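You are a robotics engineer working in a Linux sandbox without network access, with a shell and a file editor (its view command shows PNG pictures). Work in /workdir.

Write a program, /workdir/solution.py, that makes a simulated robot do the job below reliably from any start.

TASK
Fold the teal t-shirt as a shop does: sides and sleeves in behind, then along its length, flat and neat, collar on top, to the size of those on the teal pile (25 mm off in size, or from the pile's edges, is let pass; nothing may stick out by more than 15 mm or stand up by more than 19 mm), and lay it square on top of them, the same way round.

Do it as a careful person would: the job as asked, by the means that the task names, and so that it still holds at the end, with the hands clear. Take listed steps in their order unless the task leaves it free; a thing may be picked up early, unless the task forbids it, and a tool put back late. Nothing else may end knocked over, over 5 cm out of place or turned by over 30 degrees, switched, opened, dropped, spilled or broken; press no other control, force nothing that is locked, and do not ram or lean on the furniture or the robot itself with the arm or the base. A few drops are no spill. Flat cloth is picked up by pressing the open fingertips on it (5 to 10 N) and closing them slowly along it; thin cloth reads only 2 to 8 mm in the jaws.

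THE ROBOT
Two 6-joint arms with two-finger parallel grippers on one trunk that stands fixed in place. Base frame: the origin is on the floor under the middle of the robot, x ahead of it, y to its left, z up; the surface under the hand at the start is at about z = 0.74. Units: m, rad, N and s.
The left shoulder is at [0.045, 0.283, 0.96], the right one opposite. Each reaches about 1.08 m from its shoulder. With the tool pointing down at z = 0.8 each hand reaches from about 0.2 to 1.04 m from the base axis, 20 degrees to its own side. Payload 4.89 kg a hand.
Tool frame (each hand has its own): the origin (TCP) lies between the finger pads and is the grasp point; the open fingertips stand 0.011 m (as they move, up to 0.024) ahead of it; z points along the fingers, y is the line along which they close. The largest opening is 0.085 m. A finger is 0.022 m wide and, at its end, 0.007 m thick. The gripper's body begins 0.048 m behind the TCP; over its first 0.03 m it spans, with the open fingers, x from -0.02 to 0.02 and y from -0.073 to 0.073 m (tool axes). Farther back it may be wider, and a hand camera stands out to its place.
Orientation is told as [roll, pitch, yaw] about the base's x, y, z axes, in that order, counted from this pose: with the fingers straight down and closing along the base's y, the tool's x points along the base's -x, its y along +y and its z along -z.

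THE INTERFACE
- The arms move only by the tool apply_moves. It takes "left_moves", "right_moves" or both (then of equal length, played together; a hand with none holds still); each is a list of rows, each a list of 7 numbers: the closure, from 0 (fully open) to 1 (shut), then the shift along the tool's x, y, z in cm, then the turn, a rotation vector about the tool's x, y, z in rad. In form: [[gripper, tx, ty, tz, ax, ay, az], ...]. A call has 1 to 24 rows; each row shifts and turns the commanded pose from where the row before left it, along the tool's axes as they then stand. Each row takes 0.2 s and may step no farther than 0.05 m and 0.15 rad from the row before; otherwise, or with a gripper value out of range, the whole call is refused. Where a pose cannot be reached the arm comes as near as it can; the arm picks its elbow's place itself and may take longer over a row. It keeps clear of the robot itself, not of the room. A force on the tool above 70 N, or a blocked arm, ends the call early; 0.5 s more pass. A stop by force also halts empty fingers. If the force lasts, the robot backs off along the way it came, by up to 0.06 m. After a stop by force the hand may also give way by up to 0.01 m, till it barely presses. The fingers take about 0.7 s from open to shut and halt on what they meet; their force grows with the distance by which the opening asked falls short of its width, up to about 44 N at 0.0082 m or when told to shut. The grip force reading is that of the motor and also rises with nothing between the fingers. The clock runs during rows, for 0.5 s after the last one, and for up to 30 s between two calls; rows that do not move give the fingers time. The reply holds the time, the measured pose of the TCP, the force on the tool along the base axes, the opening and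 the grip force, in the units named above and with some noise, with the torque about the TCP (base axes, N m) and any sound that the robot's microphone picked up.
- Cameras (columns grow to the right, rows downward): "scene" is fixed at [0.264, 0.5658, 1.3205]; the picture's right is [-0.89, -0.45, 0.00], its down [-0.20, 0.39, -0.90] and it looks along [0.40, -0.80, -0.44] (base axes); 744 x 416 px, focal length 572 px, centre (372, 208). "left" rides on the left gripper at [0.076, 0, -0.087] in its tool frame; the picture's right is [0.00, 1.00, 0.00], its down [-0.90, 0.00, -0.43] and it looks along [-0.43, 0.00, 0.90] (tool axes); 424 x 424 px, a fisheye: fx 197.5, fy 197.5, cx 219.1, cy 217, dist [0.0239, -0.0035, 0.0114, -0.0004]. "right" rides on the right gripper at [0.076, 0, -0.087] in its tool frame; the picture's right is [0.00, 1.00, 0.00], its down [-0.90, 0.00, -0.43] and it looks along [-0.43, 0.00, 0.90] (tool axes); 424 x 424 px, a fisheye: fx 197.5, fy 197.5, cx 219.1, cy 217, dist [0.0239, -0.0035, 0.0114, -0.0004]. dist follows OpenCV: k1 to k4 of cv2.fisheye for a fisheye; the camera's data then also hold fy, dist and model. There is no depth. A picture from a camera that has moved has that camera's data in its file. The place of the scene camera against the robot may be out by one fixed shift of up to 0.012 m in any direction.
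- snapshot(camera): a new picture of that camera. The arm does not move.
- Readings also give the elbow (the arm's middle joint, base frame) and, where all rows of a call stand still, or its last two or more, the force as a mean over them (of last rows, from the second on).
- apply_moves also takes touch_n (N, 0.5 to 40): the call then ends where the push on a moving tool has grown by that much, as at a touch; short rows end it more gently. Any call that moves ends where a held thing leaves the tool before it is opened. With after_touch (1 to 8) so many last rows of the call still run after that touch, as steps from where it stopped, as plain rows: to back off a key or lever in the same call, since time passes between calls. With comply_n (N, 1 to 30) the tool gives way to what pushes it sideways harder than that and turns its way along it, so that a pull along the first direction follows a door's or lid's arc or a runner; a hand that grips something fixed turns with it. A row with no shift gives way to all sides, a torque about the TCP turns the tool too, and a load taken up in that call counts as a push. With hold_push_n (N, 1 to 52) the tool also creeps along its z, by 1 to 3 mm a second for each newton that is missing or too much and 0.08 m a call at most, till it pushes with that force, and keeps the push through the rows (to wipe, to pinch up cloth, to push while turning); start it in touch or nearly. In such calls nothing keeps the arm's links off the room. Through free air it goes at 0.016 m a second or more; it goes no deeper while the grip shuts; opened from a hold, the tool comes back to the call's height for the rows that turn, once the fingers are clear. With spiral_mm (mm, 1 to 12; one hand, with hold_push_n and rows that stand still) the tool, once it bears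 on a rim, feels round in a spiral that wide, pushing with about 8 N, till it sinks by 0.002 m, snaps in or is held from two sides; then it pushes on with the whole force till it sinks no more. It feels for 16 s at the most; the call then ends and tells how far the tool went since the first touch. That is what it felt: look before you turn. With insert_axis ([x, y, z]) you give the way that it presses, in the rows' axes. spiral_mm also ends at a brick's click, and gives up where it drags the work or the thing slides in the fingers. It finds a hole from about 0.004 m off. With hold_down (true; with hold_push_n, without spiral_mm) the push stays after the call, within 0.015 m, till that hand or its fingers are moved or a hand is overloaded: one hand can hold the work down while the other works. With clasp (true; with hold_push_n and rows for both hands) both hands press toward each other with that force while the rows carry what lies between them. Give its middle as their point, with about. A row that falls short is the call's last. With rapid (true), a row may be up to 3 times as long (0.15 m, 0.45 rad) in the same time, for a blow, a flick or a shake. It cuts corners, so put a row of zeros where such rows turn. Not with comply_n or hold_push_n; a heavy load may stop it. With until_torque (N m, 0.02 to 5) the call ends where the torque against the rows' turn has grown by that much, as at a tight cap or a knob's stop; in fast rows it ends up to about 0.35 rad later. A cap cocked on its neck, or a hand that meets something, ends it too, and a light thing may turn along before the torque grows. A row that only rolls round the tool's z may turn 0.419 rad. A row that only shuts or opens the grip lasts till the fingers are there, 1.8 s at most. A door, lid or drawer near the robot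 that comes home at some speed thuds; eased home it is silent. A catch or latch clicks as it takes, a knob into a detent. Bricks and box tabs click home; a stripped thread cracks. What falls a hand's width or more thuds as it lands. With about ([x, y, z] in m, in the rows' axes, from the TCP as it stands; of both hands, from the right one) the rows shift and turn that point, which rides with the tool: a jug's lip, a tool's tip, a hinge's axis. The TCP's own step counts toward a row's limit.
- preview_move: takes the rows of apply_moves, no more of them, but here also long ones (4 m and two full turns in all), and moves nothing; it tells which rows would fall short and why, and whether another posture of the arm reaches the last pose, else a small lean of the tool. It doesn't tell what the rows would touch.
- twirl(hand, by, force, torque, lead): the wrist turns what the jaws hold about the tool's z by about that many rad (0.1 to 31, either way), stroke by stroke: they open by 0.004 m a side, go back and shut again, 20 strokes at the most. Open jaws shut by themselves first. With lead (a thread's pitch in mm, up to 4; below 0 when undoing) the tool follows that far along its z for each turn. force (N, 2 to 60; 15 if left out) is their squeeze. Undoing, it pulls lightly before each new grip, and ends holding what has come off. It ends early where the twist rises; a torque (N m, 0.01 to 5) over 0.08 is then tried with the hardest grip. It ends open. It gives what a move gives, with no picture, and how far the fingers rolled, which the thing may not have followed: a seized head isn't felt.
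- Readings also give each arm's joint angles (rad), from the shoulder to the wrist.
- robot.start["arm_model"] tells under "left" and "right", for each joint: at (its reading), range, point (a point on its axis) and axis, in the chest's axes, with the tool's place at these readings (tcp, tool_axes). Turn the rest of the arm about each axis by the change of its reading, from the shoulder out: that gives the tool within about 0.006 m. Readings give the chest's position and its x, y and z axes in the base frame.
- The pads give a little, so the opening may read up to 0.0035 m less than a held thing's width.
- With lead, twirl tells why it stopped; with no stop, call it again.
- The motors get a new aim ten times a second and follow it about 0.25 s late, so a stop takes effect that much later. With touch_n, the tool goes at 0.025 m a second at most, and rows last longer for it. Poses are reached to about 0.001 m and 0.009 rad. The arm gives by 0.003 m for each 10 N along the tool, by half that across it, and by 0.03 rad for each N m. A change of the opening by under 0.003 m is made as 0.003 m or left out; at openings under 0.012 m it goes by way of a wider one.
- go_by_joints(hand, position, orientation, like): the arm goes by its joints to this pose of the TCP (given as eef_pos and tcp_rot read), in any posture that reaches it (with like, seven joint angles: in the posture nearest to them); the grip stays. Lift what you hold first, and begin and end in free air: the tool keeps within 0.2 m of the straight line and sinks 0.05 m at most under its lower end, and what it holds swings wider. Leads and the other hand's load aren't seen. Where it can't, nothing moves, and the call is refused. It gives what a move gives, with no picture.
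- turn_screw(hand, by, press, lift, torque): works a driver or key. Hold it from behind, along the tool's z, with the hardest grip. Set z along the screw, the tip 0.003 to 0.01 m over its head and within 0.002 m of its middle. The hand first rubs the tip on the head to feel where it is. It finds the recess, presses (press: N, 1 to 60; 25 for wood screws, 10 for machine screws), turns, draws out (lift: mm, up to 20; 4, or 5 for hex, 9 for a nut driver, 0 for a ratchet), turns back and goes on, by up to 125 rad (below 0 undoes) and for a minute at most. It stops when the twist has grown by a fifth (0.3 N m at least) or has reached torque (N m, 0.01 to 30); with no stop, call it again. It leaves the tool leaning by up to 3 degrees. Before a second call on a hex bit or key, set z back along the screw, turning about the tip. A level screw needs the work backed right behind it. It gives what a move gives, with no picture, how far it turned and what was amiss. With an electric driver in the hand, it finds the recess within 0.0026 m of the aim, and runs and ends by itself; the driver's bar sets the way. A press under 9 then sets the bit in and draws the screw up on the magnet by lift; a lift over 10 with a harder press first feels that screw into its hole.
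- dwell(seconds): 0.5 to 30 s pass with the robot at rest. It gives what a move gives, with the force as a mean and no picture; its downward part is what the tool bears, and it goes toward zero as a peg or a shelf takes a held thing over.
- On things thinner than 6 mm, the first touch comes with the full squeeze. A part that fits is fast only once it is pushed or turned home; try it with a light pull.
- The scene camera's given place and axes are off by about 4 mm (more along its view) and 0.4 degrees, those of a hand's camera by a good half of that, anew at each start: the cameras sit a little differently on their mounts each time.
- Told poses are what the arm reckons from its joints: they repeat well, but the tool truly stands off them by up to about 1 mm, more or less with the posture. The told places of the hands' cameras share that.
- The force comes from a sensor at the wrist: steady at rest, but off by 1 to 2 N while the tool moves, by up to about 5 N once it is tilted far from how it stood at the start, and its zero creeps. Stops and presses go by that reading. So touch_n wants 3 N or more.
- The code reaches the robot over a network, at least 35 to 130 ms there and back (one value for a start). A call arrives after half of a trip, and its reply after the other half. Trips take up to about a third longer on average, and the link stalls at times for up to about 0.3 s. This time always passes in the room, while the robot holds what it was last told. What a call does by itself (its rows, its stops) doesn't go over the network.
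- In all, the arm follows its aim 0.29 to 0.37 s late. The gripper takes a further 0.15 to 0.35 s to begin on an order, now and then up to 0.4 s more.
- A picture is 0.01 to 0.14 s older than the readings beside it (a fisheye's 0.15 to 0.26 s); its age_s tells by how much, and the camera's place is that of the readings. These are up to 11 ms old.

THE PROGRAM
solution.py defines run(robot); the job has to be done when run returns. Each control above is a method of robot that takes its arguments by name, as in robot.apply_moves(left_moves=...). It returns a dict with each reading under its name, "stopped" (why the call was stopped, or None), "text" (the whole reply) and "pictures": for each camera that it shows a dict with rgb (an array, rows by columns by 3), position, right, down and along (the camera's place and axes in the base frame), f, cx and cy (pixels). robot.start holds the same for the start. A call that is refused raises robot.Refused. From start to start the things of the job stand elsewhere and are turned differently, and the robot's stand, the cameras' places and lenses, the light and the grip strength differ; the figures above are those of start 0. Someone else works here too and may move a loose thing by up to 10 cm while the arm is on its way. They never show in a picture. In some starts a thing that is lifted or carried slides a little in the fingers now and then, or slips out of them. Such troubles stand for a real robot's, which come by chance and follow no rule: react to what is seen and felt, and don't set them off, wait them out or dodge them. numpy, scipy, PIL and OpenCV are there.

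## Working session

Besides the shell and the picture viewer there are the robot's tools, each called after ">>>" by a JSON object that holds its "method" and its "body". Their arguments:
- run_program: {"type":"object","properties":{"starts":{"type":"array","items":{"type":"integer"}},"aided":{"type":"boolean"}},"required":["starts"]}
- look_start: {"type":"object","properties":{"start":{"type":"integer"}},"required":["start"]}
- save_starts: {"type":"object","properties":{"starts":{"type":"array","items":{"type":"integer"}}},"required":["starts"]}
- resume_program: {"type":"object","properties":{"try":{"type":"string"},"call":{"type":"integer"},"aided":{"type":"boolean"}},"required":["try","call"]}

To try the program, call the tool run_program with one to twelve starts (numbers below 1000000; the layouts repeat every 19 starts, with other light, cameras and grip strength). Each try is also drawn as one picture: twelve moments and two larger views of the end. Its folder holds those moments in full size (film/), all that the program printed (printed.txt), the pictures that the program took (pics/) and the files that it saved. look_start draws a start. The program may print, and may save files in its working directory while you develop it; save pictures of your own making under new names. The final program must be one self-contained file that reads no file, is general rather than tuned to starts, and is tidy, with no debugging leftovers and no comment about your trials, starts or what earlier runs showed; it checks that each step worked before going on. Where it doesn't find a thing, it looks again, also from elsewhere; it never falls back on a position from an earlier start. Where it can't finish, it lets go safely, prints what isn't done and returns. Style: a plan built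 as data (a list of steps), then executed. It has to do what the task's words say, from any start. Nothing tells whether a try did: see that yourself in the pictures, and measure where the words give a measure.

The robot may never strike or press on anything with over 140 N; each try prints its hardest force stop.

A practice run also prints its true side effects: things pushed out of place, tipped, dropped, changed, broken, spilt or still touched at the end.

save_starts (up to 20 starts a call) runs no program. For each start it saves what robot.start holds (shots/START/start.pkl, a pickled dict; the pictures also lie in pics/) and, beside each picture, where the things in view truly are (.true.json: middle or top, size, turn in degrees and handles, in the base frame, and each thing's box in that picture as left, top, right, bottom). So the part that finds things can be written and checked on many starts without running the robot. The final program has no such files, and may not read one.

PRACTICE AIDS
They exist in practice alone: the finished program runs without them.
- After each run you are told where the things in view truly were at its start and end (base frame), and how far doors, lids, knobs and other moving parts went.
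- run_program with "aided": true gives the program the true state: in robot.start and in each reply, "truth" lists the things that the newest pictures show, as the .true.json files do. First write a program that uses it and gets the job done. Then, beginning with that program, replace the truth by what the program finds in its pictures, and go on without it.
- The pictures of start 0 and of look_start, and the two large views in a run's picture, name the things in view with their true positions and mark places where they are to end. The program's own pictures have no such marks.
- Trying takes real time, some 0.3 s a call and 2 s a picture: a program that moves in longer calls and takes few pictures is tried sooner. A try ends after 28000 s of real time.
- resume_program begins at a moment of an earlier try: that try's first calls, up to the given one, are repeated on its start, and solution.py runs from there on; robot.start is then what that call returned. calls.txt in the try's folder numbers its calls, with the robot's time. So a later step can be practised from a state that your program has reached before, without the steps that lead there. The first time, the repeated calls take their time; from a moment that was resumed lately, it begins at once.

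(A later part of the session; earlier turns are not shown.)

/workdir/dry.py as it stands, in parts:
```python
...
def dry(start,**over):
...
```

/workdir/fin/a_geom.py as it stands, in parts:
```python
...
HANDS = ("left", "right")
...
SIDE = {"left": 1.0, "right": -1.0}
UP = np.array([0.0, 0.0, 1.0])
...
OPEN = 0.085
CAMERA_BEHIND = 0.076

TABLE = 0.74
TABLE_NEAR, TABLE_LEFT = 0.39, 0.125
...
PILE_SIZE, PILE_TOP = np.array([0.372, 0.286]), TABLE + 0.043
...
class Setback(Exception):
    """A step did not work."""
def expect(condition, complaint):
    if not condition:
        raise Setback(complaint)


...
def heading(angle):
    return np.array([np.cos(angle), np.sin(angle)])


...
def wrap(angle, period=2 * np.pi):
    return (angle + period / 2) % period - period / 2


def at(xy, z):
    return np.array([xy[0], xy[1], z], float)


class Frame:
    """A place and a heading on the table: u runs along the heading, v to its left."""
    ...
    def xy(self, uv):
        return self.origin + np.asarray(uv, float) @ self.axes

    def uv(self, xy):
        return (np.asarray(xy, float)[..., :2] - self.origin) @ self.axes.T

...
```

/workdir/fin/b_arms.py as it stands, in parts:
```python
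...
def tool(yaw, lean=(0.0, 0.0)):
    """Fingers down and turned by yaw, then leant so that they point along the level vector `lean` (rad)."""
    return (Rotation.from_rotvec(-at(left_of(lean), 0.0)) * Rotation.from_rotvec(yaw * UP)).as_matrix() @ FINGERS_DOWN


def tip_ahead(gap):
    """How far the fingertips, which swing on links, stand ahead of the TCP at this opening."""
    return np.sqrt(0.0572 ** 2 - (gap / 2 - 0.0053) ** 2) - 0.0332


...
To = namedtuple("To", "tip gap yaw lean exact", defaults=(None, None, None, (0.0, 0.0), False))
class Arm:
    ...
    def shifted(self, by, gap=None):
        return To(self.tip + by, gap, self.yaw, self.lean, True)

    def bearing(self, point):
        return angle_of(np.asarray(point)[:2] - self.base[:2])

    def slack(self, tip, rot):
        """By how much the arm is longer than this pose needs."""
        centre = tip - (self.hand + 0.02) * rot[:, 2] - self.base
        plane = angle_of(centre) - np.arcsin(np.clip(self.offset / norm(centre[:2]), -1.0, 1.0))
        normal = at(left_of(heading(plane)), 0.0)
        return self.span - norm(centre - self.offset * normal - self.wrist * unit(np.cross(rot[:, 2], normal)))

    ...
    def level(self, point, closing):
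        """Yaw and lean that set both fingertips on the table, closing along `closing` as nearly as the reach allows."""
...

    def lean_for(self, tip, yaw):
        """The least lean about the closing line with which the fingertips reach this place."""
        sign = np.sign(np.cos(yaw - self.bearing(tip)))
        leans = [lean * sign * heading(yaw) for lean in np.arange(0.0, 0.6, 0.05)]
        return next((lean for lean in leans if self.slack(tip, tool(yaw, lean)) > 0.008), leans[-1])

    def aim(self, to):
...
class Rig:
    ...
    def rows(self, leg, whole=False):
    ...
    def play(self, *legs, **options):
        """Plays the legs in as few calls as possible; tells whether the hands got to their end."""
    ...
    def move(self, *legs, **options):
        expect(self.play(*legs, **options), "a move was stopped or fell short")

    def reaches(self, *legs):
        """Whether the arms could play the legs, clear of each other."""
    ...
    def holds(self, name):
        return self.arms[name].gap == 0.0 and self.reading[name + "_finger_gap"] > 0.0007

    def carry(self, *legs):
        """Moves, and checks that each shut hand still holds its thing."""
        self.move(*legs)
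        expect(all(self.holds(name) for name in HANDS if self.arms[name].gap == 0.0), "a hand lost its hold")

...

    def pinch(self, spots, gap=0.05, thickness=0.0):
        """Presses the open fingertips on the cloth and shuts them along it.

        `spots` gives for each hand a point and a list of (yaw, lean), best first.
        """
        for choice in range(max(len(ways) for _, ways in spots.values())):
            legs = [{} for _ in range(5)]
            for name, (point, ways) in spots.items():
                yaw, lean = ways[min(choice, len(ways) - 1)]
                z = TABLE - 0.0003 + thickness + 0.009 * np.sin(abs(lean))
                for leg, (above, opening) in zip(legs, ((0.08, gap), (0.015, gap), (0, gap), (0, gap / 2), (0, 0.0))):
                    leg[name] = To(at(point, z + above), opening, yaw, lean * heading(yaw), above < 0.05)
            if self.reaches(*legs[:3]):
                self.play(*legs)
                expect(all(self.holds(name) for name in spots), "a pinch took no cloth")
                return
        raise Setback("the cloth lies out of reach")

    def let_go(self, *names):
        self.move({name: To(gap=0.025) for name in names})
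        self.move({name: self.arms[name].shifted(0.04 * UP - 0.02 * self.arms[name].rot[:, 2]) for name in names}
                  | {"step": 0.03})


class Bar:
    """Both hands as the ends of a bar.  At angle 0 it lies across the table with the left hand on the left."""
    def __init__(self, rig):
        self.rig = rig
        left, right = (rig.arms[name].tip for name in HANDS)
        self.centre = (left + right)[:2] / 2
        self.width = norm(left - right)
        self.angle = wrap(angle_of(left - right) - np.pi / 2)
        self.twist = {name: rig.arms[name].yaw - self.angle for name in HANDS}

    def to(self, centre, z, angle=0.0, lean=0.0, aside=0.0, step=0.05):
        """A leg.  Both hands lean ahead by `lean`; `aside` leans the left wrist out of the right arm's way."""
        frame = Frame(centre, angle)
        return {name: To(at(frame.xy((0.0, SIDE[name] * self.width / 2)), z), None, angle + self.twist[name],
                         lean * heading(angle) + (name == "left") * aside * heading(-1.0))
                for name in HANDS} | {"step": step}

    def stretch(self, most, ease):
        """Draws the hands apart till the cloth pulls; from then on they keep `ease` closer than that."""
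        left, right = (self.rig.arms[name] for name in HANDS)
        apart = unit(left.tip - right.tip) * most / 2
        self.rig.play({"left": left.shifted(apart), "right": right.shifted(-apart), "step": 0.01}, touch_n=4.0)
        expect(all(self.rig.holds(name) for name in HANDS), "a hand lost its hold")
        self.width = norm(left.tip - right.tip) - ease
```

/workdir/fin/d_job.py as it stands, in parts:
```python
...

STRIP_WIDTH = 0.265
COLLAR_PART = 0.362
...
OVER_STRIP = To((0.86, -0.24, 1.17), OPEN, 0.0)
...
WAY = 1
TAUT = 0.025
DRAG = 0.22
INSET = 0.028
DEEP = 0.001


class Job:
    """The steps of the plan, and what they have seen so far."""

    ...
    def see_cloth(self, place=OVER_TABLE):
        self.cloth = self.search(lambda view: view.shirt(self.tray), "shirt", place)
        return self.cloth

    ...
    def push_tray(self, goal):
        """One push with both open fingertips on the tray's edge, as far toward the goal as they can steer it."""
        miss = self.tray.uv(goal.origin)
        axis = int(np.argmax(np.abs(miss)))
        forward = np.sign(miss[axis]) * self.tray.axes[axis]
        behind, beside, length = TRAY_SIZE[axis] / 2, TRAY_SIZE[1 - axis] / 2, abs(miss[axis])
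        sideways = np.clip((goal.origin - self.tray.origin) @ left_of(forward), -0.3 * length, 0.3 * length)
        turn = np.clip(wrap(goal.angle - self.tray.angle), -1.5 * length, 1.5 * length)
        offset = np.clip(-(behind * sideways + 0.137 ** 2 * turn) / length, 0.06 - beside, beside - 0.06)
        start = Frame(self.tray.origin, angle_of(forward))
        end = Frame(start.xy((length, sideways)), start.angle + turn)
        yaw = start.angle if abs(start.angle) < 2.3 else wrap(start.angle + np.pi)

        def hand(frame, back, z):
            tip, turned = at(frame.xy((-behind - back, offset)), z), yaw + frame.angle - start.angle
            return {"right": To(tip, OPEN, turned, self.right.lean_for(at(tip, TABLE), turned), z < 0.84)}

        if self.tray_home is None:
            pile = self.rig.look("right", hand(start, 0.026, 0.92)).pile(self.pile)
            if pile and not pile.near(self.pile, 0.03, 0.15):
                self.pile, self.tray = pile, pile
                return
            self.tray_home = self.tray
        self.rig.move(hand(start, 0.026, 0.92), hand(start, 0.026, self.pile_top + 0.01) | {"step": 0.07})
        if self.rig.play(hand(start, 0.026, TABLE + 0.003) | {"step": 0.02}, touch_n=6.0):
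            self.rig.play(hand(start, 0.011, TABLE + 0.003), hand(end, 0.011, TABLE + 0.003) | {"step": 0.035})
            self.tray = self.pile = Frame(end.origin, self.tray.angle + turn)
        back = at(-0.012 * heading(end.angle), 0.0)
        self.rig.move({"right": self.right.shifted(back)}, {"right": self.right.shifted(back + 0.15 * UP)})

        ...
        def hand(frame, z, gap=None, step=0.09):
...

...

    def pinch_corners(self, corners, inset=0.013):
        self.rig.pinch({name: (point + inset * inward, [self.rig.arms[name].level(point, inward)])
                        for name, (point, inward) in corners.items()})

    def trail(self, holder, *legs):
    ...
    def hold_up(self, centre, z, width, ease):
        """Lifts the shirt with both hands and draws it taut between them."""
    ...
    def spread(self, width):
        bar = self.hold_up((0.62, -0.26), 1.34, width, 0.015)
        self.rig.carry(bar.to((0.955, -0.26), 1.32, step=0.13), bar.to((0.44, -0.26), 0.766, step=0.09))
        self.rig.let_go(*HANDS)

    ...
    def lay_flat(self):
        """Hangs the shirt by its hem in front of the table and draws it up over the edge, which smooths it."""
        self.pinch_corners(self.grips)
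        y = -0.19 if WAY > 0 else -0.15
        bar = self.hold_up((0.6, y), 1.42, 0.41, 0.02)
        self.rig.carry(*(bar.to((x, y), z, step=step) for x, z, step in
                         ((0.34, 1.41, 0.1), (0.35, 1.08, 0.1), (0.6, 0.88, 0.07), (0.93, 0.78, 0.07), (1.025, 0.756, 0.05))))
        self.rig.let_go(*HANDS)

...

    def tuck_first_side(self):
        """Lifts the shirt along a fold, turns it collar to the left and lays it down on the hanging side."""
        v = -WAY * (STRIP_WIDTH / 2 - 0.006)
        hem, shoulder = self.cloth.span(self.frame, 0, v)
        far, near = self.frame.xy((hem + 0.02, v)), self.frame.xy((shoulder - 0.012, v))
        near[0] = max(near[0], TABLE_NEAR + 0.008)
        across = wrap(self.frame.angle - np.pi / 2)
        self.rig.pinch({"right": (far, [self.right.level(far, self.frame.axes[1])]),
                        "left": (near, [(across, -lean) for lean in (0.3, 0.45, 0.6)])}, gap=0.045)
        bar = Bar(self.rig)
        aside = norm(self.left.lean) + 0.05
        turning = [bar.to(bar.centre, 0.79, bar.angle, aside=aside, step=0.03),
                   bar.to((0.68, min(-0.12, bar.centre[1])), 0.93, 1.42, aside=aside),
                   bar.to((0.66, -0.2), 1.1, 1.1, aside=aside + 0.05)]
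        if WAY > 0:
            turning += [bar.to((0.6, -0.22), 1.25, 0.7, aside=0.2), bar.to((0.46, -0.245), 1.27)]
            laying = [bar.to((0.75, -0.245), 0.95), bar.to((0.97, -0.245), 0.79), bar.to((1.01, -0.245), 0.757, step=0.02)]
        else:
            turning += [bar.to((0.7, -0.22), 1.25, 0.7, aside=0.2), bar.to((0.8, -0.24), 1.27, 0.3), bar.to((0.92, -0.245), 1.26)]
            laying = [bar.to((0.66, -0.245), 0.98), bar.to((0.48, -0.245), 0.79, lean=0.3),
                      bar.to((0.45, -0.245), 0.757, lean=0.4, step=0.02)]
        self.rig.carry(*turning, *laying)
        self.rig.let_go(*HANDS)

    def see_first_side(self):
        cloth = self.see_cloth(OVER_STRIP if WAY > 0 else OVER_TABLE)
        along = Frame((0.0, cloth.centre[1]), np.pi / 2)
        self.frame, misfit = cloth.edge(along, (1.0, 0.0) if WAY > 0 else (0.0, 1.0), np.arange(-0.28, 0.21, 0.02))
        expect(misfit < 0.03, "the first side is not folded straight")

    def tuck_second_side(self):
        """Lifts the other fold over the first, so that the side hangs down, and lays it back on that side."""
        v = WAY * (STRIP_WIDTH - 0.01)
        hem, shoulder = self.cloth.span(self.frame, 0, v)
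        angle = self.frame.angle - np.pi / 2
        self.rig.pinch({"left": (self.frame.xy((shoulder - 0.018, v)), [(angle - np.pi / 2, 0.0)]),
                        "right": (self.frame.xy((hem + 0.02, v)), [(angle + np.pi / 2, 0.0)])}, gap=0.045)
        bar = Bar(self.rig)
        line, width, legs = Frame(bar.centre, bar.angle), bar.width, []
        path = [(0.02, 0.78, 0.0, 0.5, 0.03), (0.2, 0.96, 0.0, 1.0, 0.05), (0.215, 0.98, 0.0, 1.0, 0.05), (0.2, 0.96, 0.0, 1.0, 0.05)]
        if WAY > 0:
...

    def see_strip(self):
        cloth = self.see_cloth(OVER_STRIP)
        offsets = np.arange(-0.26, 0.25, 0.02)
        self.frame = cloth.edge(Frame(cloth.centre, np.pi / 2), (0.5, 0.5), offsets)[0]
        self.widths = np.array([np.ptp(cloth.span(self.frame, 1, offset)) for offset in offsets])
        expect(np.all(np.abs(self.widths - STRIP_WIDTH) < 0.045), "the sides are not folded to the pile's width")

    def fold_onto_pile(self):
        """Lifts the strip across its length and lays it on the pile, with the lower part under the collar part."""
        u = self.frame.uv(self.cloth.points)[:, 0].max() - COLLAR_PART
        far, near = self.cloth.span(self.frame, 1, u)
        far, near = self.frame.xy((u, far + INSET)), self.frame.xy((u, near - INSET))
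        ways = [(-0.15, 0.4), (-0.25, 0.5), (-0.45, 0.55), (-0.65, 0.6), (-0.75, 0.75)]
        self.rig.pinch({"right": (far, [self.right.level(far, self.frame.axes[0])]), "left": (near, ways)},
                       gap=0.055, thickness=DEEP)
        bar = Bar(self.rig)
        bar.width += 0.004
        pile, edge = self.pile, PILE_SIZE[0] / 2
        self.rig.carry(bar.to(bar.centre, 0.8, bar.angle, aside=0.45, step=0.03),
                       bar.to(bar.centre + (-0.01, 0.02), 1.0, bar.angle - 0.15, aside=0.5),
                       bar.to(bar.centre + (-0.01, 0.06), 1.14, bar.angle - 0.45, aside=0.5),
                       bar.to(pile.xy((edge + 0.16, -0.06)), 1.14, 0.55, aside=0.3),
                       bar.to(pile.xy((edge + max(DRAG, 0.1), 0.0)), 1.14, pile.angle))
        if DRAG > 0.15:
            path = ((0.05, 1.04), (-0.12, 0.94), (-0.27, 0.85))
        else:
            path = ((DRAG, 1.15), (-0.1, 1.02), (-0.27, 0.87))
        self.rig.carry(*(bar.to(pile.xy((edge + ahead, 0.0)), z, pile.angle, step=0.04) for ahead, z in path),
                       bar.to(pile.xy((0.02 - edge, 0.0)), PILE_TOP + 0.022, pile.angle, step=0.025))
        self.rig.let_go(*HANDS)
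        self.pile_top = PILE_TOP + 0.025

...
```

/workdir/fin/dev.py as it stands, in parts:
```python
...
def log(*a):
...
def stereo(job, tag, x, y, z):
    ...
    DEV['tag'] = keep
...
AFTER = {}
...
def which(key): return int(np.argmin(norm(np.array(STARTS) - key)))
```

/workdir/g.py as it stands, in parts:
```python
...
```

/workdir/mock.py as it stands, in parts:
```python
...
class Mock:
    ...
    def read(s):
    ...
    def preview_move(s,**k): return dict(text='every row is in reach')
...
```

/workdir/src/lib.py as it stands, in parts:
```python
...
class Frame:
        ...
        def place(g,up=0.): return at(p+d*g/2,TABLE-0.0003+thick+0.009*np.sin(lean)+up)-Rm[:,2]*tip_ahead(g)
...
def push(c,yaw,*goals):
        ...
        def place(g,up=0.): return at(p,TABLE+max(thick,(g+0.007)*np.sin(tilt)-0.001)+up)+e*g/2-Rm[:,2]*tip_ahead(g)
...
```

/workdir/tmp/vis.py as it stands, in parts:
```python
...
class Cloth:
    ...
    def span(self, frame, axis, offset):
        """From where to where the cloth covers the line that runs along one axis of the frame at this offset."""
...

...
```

View /workdir/tmp/c.png

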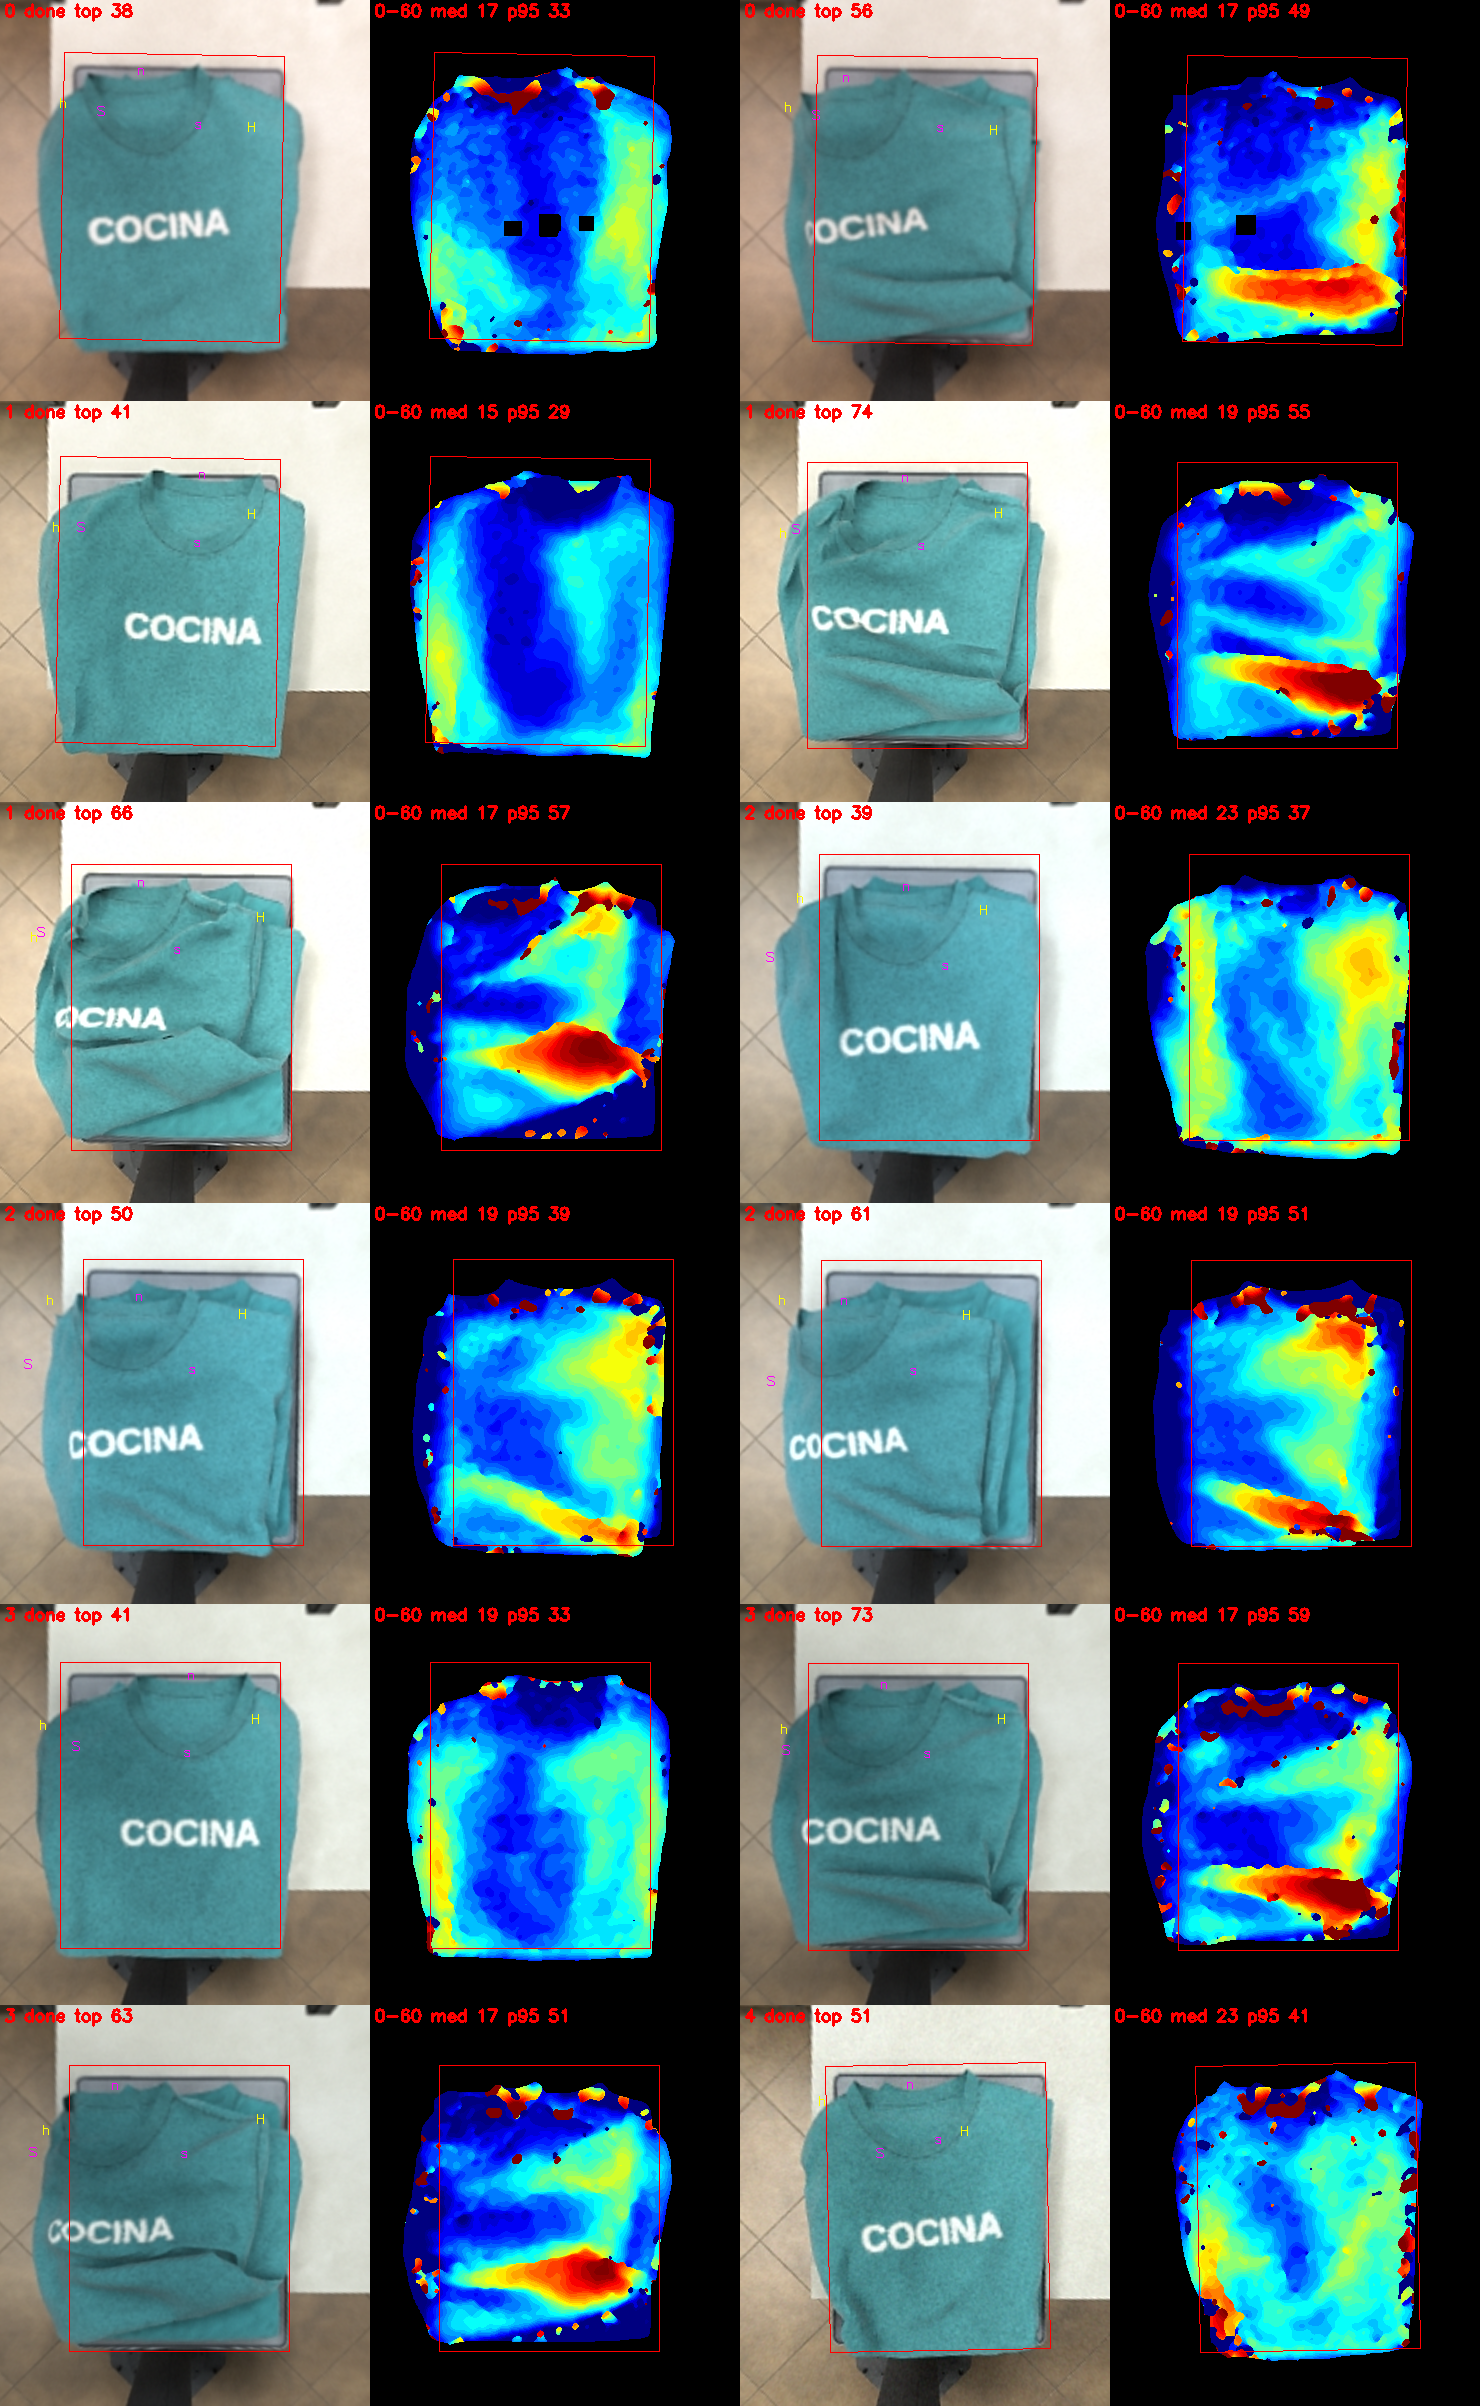

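View /workdir/tmp/a.png

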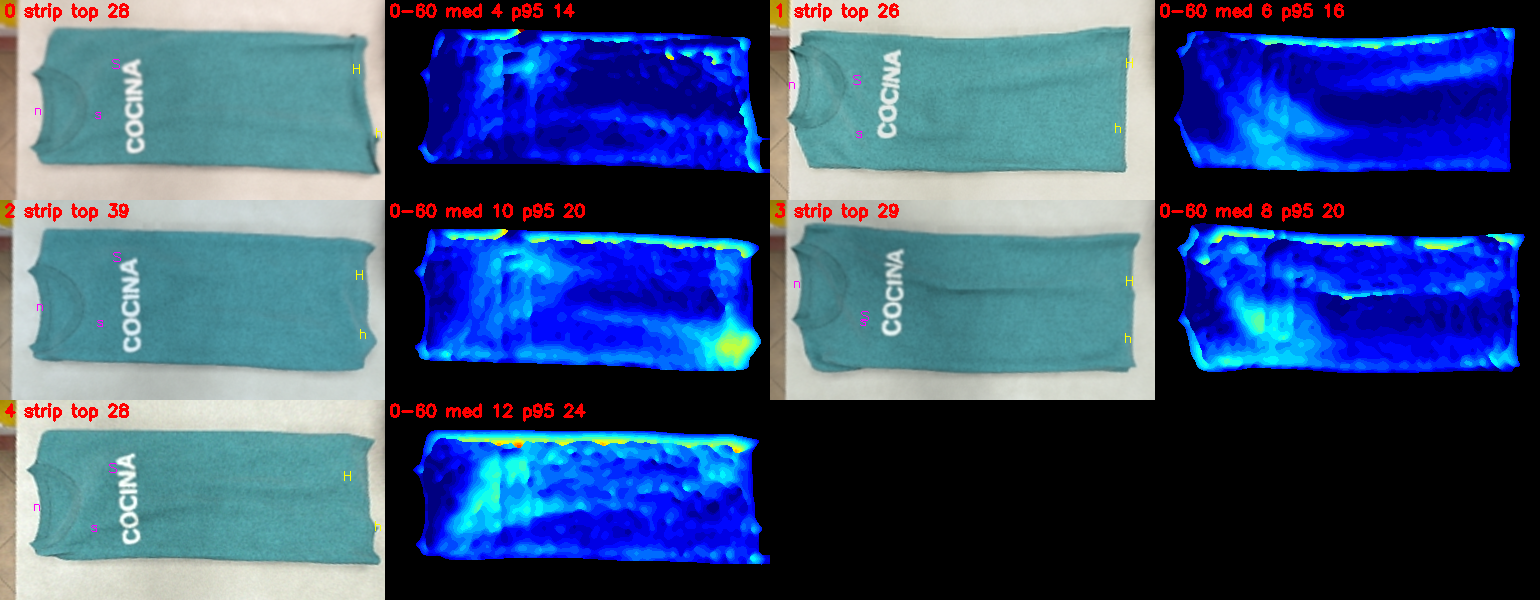

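```bash
cd /workdir
python3 - <<'E'
p='fin/b_arms.py'; s=open(p).read()
a=s.index('    def pinch(self'); b=s.index('    def let_go(self')
s=s[:a]+'''    def pinch(self, spots, gap=0.05, press=8.0, feel=False):
        """Presses the open fingertips on the cloth and shuts them slowly along it.

        `spots` gives for each hand a point and a list of (yaw, lean), best first.  With `feel` the
        hand feels its way down, for cloth that lies in a bunch.
        """
        def leg(above, opening=gap, before=gap):
            ahead = tip_ahead(opening) - tip_ahead(before)
            return {name: To(tips[name] + above * UP + ahead * tool(yaw, lean * heading(yaw))[:, 2], opening,
                             yaw, lean * heading(yaw), above < 0.05) for name, (yaw, lean) in ways.items()}

        for choice in range(max(len(options) for _, options in spots.values())):
            ways = {name: options[min(choice, len(options) - 1)] for name, (_, options) in spots.items()}
            tips = {name: at(spots[name][0], TABLE + 0.009 * np.sin(abs(lean))) for name, (_, lean) in ways.items()}
            if self.reaches(leg(0.08), leg(0.04), leg(0.0)):
                break
        else:
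            raise Setback("the cloth lies out of reach")
        if feel:
            self.move(leg(0.08), leg(0.04))
            self.play(leg(0.0) | {"step": 0.01}, touch_n=6.0)
        else:
            self.move(leg(0.08), leg(0.015), leg(0.0), {name: To() for name in spots} | {"rows": 2})
        for name in spots:
            excess = self.reading[name + "_force"][2] - press
            tips[name] = self.arms[name].tip + np.clip(excess / STIFFNESS, -0.003, 0.008) * UP
        openings = np.linspace(gap, 0.0, int(gap / 0.012) + 1)
        self.play(*(leg(0.0, opening, before) for opening, before in zip(openings, [gap, *openings])))
        expect(all(self.holds(name) for name in spots), "a pinch took no cloth")

'''+s[b:]
a=s.index('        self.twist = {name'); b=s.index('    def stretch(self')
s=s[:a]+'''        self.twist = {name: rig.arms[name].yaw - self.angle for name in HANDS}
        self.leans = {name: Frame((0.0, 0.0), self.angle).uv(rig.arms[name].lean) for name in HANDS}

    def to(self, centre, z, angle=0.0, lean=0.0, keep=0.0, inward=0.0, step=0.05):
        """A leg.  The hands `keep` a share of the lean that they gripped with, and lean ahead and `inward`."""
        frame = Frame(centre, angle)
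        return {name: To(at(frame.xy((0.0, SIDE[name] * self.width / 2)), z), None, angle + self.twist[name],
                         (keep * self.leans[name] + (lean, -SIDE[name] * inward)) @ frame.axes)
                for name in HANDS} | {"step": step}

'''+s[b:]
s=s.replace('''    def lean_for(self, tip, yaw):
        """The least lean about the closing line with which the fingertips reach this place."""
        sign = np.sign(np.cos(yaw - self.bearing(tip)))
        leans = [lean * sign * heading(yaw) for lean in np.arange(0.0, 0.6, 0.05)]
        return next((lean for lean in leans if self.slack(tip, tool(yaw, lean)) > 0.008), leans[-1])
''','''    def lean_for(self, point, yaw, wanted=0.0):
        """The lean about the closing line, nearest to the wanted one, that lets the fingertips reach the table here."""
        sign = np.sign(np.cos(yaw - self.bearing(point)))
        leans = wanted + sign * np.arange(0.0, 0.7, 0.05)
        return next((lean for lean in leans if self.slack(at(point, TABLE), tool(yaw, lean * heading(yaw))) > 0.008),
                    leans[-1])
''')
s=s.replace('''    def let_go(self, *names):
        self.move({name: To(gap=0.025) for name in names})
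        self.move({name: self.arms[name].shifted(0.04 * UP - 0.02 * self.arms[name].rot[:, 2]) for name in names}
                  | {"step": 0.03})
''','''    def let_go(self, brush=(0.0, 0.0, 0.0)):
        """Opens both hands a little, brushes the gripped ridge over, and draws them up out of the cloth."""
        self.move(dict.fromkeys(HANDS, To(gap=0.025)))
        self.move(*({name: arm.shifted(brush + out * (2 * UP - arm.rot[:, 2])) for name, arm in self.arms.items()}
                    | {"step": 0.03} for out in (0.0, 0.02)))
''')
open(p,'w').write(s)
p='fin/a_geom.py'; s=open(p).read()
s=s.replace('CAMERA_BEHIND = 0.076\n','STIFFNESS = 2700.0\n')
open(p,'w').write(s)

p='fin/d_job.py'; s=open(p).read()
s=s.replace('self.rig.let_go(*HANDS)','self.rig.let_go()')
s=s.replace('''WAY = 1
TAUT = 0.025
DRAG = 0.22
INSET = 0.028
DEEP = 0.001
''','''TAUT = 0.02
DRAG = 0.15
INSET = 0.06
GAP = 0.065
PRESS = 10.0
KEEP = 1.0
INWARD = 0.1
''').replace('STRIP_WIDTH = 0.265','STRIP_WIDTH = 0.255')
s=s.replace('''            return {"right": To(tip, OPEN, turned, self.right.lean_for(at(tip, TABLE), turned), z < 0.84)}
''','''            lean = self.right.lean_for(tip, turned, 0.15 * np.cos(yaw - start.angle))
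            return {"right": To(tip, OPEN, turned, lean * heading(turned), z < 0.84)}
''').replace('hand(start, 0.026,','hand(start, 0.04,').replace('TABLE + 0.003','TABLE + 0.004')
s=s.replace('''    def pinch_corners(self, corners, inset=0.013):
        self.rig.pinch({name: (point + inset * inward, [self.rig.arms[name].level(point, inward)])
                        for name, (point, inward) in corners.items()})
''','''    def pinch_corners(self, corners):
        self.rig.pinch({name: (point + 0.013 * inward, [self.rig.arms[name].level(point, inward)])
                        for name, (point, inward) in corners.items()}, feel=len(corners) == 1)
''')
s=s.replace("        y = -0.19 if WAY > 0 else -0.15\n        bar = self.hold_up((0.6, y)","        bar = self.hold_up((0.6, -0.19)").replace("bar.to((x, y), z, step=step) for x, z, step in","bar.to((x, -0.19), z, step=step) for x, z, step in")
a=s.index('    def tuck_first_side'); b=s.index('    def see_strip')
s=s[:a]+'''    def tuck_first_side(self):
        """Lifts the shirt along a fold, turns it collar to the left and draws it up over the table's edge, side under."""
        v = 0.024 - STRIP_WIDTH / 2
        hem, shoulder = self.cloth.span(self.frame, 0, v)
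        far, near = self.frame.xy((hem + 0.02, v)), self.frame.xy((shoulder - 0.016, v))
        near[0] = max(near[0], TABLE_NEAR + 0.008)
        across = wrap(self.frame.angle - np.pi / 2)
        self.rig.pinch({"right": (far, [self.right.level(far, self.frame.axes[1])]),
                        "left": (near, [(across, -lean) for lean in (0.3, 0.45, 0.6)])}, gap=0.045)
        bar, y = Bar(self.rig), -0.24
        self.rig.carry(bar.to(bar.centre, 0.79, bar.angle, keep=1.0, step=0.03),
                       bar.to((0.68, -0.12), 0.93, 1.42, keep=1.0), bar.to((0.66, -0.2), 1.1, 1.1, keep=1.0, step=0.07),
                       bar.to((0.6, -0.22), 1.25, 0.7, keep=0.5, step=0.07), bar.to((0.44, y), 1.28, 0.1, step=0.08),
                       *(bar.to((x, y), z, step=step) for x, z, step in
                         ((0.345, 1.27, 0.08), (0.35, 1.04, 0.08), (0.6, 0.9, 0.07), (0.96, 0.79, 0.06), (1.0, 0.757, 0.02))))
        self.rig.let_go()

    def see_first_side(self):
        cloth = self.see_cloth(OVER_STRIP)
        along = Frame((0.0, cloth.centre[1]), np.pi / 2)
        self.frame, misfit = cloth.edge(along, (1.0, 0.0), np.arange(-0.28, 0.21, 0.02))
        expect(misfit < 0.03, "the first side is not folded straight")

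    def tuck_second_side(self):
        """Lifts the other fold over the first, so that the side hangs down, and lays it back on that side."""
        v = STRIP_WIDTH - 0.01
        hem, shoulder = self.cloth.span(self.frame, 0, v)
        angle = self.frame.angle - np.pi / 2
        self.rig.pinch({"left": (self.frame.xy((shoulder - 0.018, v)), [(angle - np.pi / 2, 0.0)]),
                        "right": (self.frame.xy((hem + 0.02, v)), [(angle + np.pi / 2, 0.0)])}, gap=0.045)
        bar = Bar(self.rig)
        line, width, legs = Frame(bar.centre, bar.angle), bar.width, []
        for ahead, z, lean, taut, step in ((0.02, 0.78, 0.0, 0.5, 0.03), (0.19, 0.96, 0.0, 1.0, 0.05),
                                           (0.21, 0.98, 0.0, 1.0, 0.05), (0.19, 0.96, 0.0, 1.0, 0.05),
                                           (0.02, 0.785, 0.2, 1.0, 0.04), (-0.005, 0.757, 0.35, 0.4, 0.02)):
            bar.width = width + taut * TAUT
            legs.append(bar.to(line.xy((ahead, 0.0)), z, line.angle, lean, step=step))
        self.rig.carry(*legs)
        self.rig.let_go()

'''+s[b:]
a=s.index('        ways = [(-0.15, 0.4)'); b=s.index('        self.pile_top = PILE_TOP + 0.025')
s=s[:a]+'''        ways = [(-0.15, 0.45), (-0.25, 0.5), (-0.45, 0.55), (-0.65, 0.6), (-0.75, 0.75)]
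        yaw = min(self.frame.angle + np.pi / 2, self.right.bearing(far) + 2.95)
        self.rig.move({"right": To(at(far, 0.98), GAP, np.pi / 2)})
        self.rig.pinch({"right": (far, [(yaw, self.right.lean_for(far, yaw))]), "left": (near, ways)}, GAP, PRESS)
        self.carry_to_pile()

    def pile_legs(self, bar):
        pile, edge = self.pile, PILE_SIZE[0] / 2
        lifting = [bar.to(bar.centre, 0.8, bar.angle, keep=1.0, step=0.03),
                   bar.to(bar.centre + (-0.01, 0.02), 1.0, bar.angle - 0.1, keep=1.0),
                   bar.to(bar.centre + (-0.01, 0.06), 1.14, bar.angle - 0.4, keep=1.0),
                   bar.to(pile.xy((edge + 0.15, -0.06)), 1.14, 0.55, keep=KEEP, inward=INWARD / 2),
                   bar.to(pile.xy((edge + DRAG, 0.0)), 1.14, pile.angle, keep=KEEP, inward=INWARD)]
        path = ((DRAG / 2 - 0.08, 1.03, 0.04), (-0.27, 0.86, 0.04), (0.008 + GAP / 2 - 2 * edge, PILE_TOP + 0.022, 0.025))
        return lifting + [bar.to(pile.xy((edge + ahead, 0.0)), z, pile.angle, keep=KEEP, inward=INWARD, step=step)
                          for ahead, z, step in path]

    def carry_to_pile(self):
        bar = Bar(self.rig)
        bar.width += 0.003
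        self.rig.carry(*self.pile_legs(bar))
        self.rig.let_go(at(-0.03 * self.pile.axes[0], 0.008))
'''+s[b:]
open(p,'w').write(s)
s=open('dry.py').read().replace('W=G.WAY','W=1'); open('dry.py','w').write(s)
E
cat > fin/x2.py <<'E'
def configure(robot, key):
    global KEEP, INWARD
    job = Job(robot); rig = job.rig; job.pile = Frame((0.52, -0.06), 0.)
    rig.move(dict(left=To((0.6, 0.2, 1.1), 0.065), right=To((0.93, -0.3, 1.0), 0.065, np.pi / 2)))
    def pre(*legs):
        kept = {name: dict(vars(arm)) for name, arm in rig.arms.items()}
        parts = [rig.rows(leg, whole=True) for leg in legs]
        for name, arm in rig.arms.items(): vars(arm).update(kept[name])
        t = robot.preview_move(**{name + "_moves": [part[name][0] for part in parts] for name in HANDS})['text']
        return 'ok' if 'fall short' not in t else t.replace('\n', ' ')[:150]
    for c, D in ((0.885, 0.16), (0.885, 0.135), (0.885, 0.115)):
        far, near = np.array([c + D / 2, -0.265]), np.array([c - D / 2, -0.265]); yaw = min(np.pi, job.right.bearing(far) + 2.95); rl = job.right.lean_for(far, yaw)
        for ly, ll in [(-0.15, 0.45), (-0.25, 0.5), (-0.45, 0.55), (-0.65, 0.6), (-0.75, 0.75)]:
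            leg = lambda z, g=0.065: dict(left=To(at(near, z), g, ly, ll * heading(ly), z < 0.8), right=To(at(far, z), g, yaw, rl * heading(yaw), z < 0.8))
            r = pre(leg(0.82), leg(0.78), leg(0.743)); log(D, ly, ll, rl, r)
            if r == 'ok':
                kept = {name: dict(vars(arm)) for name, arm in rig.arms.items()}; rig.rows(leg(0.743, 0.)); bar = Bar(rig)
                for name, arm in rig.arms.items(): vars(arm).update(kept[name])
                for KEEP, INWARD in ((1., 0.1), (1., 0.), (0.5, 0.2), (0.4, 0.), (1., 0.3)):
                    L = job.pile_legs(bar); end = [bar.to((0.335, -0.06), 0.813, keep=KEEP, inward=INWARD), bar.to((0.335, -0.06), 0.87, keep=KEEP, inward=INWARD)]
                    log('    ', KEEP, INWARD, pre(leg(0.82), leg(0.743, 0.), *L, *end))
                KEEP, INWARD = 1., 0.1
                for lean in (0.2, 0.4): log('    lean', lean, pre(leg(0.82), leg(0.743, 0.), *job.pile_legs(bar)[:-1], bar.to((0.375, -0.06), 0.805, lean=lean, keep=1., inward=0.1)))
                break
    DEV['limit'] = -1
E
cat > fin/x1.py <<'E'
def configure(robot, key):
    k = which(key); v = [dict(), dict(INSET=0.05), dict(GAP=0.08), dict(GAP=0.05, PRESS=13.), dict(INSET=0.04, INWARD=0.3), dict(INSET=0.05, STRIP_WIDTH=0.245, DRAG=0.08)][k % 6]
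    globals().update(v); log('variant', k, v)
    def done(job): stereo(job, 'done', job.pile.origin[0] + 0.06, job.pile.origin[1], 1.08); raise Abort
    AFTER['see_result'] = done
E
./mk x1; python3 dry.py 6; ./mk x2
```

```text
== start 6
fold_onto_pile t 141.4 BAD [('right', 5, ((0.95), (-0.25), (0.84)), ((0.04), (1.2), (0.47), (1.72), (1.56), (-3.05)))] 9 near 0.141 (6, ((0.81), (-0.25), (0.77)), ((0.95), (-0.25), (0.77)))
fold_onto_pile t 143.3 BAD [('left', 0, ((0.81), (-0.25), (0.76)), ((0.64), (1.63), (0.03), (1.98), (1.78), (0.45)))] 12 near 0.141 (0, ((0.81), (-0.25), (0.76)), ((0.95), (-0.25), (0.75)))
fold_onto_pile t 148.8 BAD [('right', 0, ((0.95), (-0.25), (0.78)), ((0.04), (1.29), (0.43), (1.73), (1.57), (-3.05)))] 5 near 0.132 (8, ((0.8), (-0.21), (1.06)), ((0.94), (-0.24), (1.06)))
fold_onto_pile t 151.5  [] 0 near 0.152 (0, ((0.62), (0.02), (0.99)), ((0.62), (-0.13), (0.99)))
fold_onto_pile t 152.4  [] 0 near 0.152 (0, ((0.39), (0.02), (0.83)), ((0.39), (-0.13), (0.83)))
fold_onto_pile t 153.9  [] 0 near 0.152 (1, ((0.36), (0.02), (0.83)), ((0.36), (-0.13), (0.84)))
aborted
end 159.90000000000003
```

>>> {"method": "run_program", "body": {"starts": [0], "aided": true}}

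```text
start 0: the program ran to its end; ended at 4 s after 16 calls; force stops 0; side effects: none; picture: runs/024_start0/film.png
truly, at the start (base frame, m): teal t-shirt middle [0.603, -0.038, 0.788], its own corners (two of the hem, then the upper outer ends) [[0.612, -0.132, 0.748], [0.584, -0.027, 0.746], [0.734, -0.118, 0.756], [0.544, -0.108, 0.745]], the middle of its top edge [0.636, 0.073, 0.748], 12% lying open; laundry basket middle [0.626, -0.03, 0.782], turned -90.0 degrees
truly, at the end (base frame, m): teal t-shirt middle [0.603, -0.038, 0.788], its own corners (two of the hem, then the upper outer ends) [[0.612, -0.132, 0.748], [0.584, -0.027, 0.746], [0.734, -0.118, 0.756], [0.544, -0.108, 0.745]], the middle of its top edge [0.636, 0.073, 0.748], 12% lying open; laundry basket middle [0.626, -0.03, 0.782], turned -90.0 degrees
aborted
```

```bash
cd /workdir; cat runs/024_start0/log.txt | cut -c1-200
```

```text
[3]   2.6 dt 2.6 ('l', [0.6, 0.2, 1.1], [0.0, 0.2, -0.2], 0.0651) ('r', [0.93, -0.3, 1.0], [0.5, 0.4, -0.2], 0.0651) 
[4] 0.16 -0.15 0.45 -0.05 right hand would fall short: row 1, 2, 3 (row 1: joint 6 at its end (1 is at the shoulder); short by 0.004 m and 0.035 rad; no clear posture reaches t
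[4] 0.16 -0.25 0.5 -0.05 right hand would fall short: row 1, 2, 3 (row 1: joint 6 at its end (1 is at the shoulder); short by 0.004 m and 0.035 rad; no clear posture reaches t
[5] 0.16 -0.45 0.55 -0.05 right hand would fall short: row 1, 2, 3 (row 1: joint 6 at its end (1 is at the shoulder); short by 0.004 m and 0.035 rad; no clear posture reaches t
[5] 0.16 -0.65 0.6 -0.05 right hand would fall short: row 1, 2, 3 (row 1: joint 6 at its end (1 is at the shoulder); short by 0.004 m and 0.035 rad; no clear posture reaches t
[6] 0.16 -0.75 0.75 -0.05 right hand would fall short: row 1, 2, 3 (row 1: joint 6 at its end (1 is at the shoulder); short by 0.004 m and 0.035 rad; no clear posture reaches t
[6] 0.135 -0.15 0.45 0.0 left hand would fall short: row 2, 3 (row 2: joint 3 at its end (1 is at the shoulder); short by 0.013 m and 0.052 rad; no clear posture reaches the l
[7] 0.135 -0.25 0.5 0.0 right hand would fall short: row 1, 2, 3 (row 1: joint 6 at its end (1 is at the shoulder); short by 0.004 m and 0.035 rad; no clear posture reaches t
[7] 0.135 -0.45 0.55 0.0 right hand would fall short: row 1, 2, 3 (row 1: joint 6 at its end (1 is at the shoulder); short by 0.004 m and 0.035 rad; no clear posture reaches t
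[7] 0.135 -0.65 0.6 0.0 right hand would fall short: row 1, 2, 3 (row 1: joint 6 at its end (1 is at the shoulder); short by 0.004 m and 0.035 rad; no clear posture reaches t
[8] 0.135 -0.75 0.75 0.0 right hand would fall short: row 1, 2, 3 (row 1: joint 6 at its end (1 is at the shoulder); short by 0.004 m and 0.035 rad; no clear posture reaches t
[8] 0.115 -0.15 0.45 0.0 left hand would fall short: row 2, 3 (row 2: joint 3 at its end (1 is at the shoulder); short by 0.017 m and 0.087 rad; no clear posture reaches the l
[9] 0.115 -0.25 0.5 0.0 left hand would fall short: row 2, 3 (row 2: joint 3 at its end (1 is at the shoulder); short by 0.005 m and 0.017 rad; no clear posture reaches the l
[9] 0.115 -0.45 0.55 0.0 right hand would fall short: row 1, 2, 3 (row 1: joint 6 at its end (1 is at the shoulder); short by 0.004 m and 0.035 rad; no clear posture reaches t
[9] 0.115 -0.65 0.6 0.0 right hand would fall short: row 1, 2, 3 (row 1: joint 6 at its end (1 is at the shoulder); short by 0.004 m and 0.035 rad; no clear posture reaches t
[10] 0.115 -0.75 0.75 0.0 right hand would fall short: row 1, 2, 3 (row 1: joint 6 at its end (1 is at the shoulder); short by 0.004 m and 0.035 rad; no clear posture reaches t
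[10] STEP survey 0.0
[10] ABORT
```

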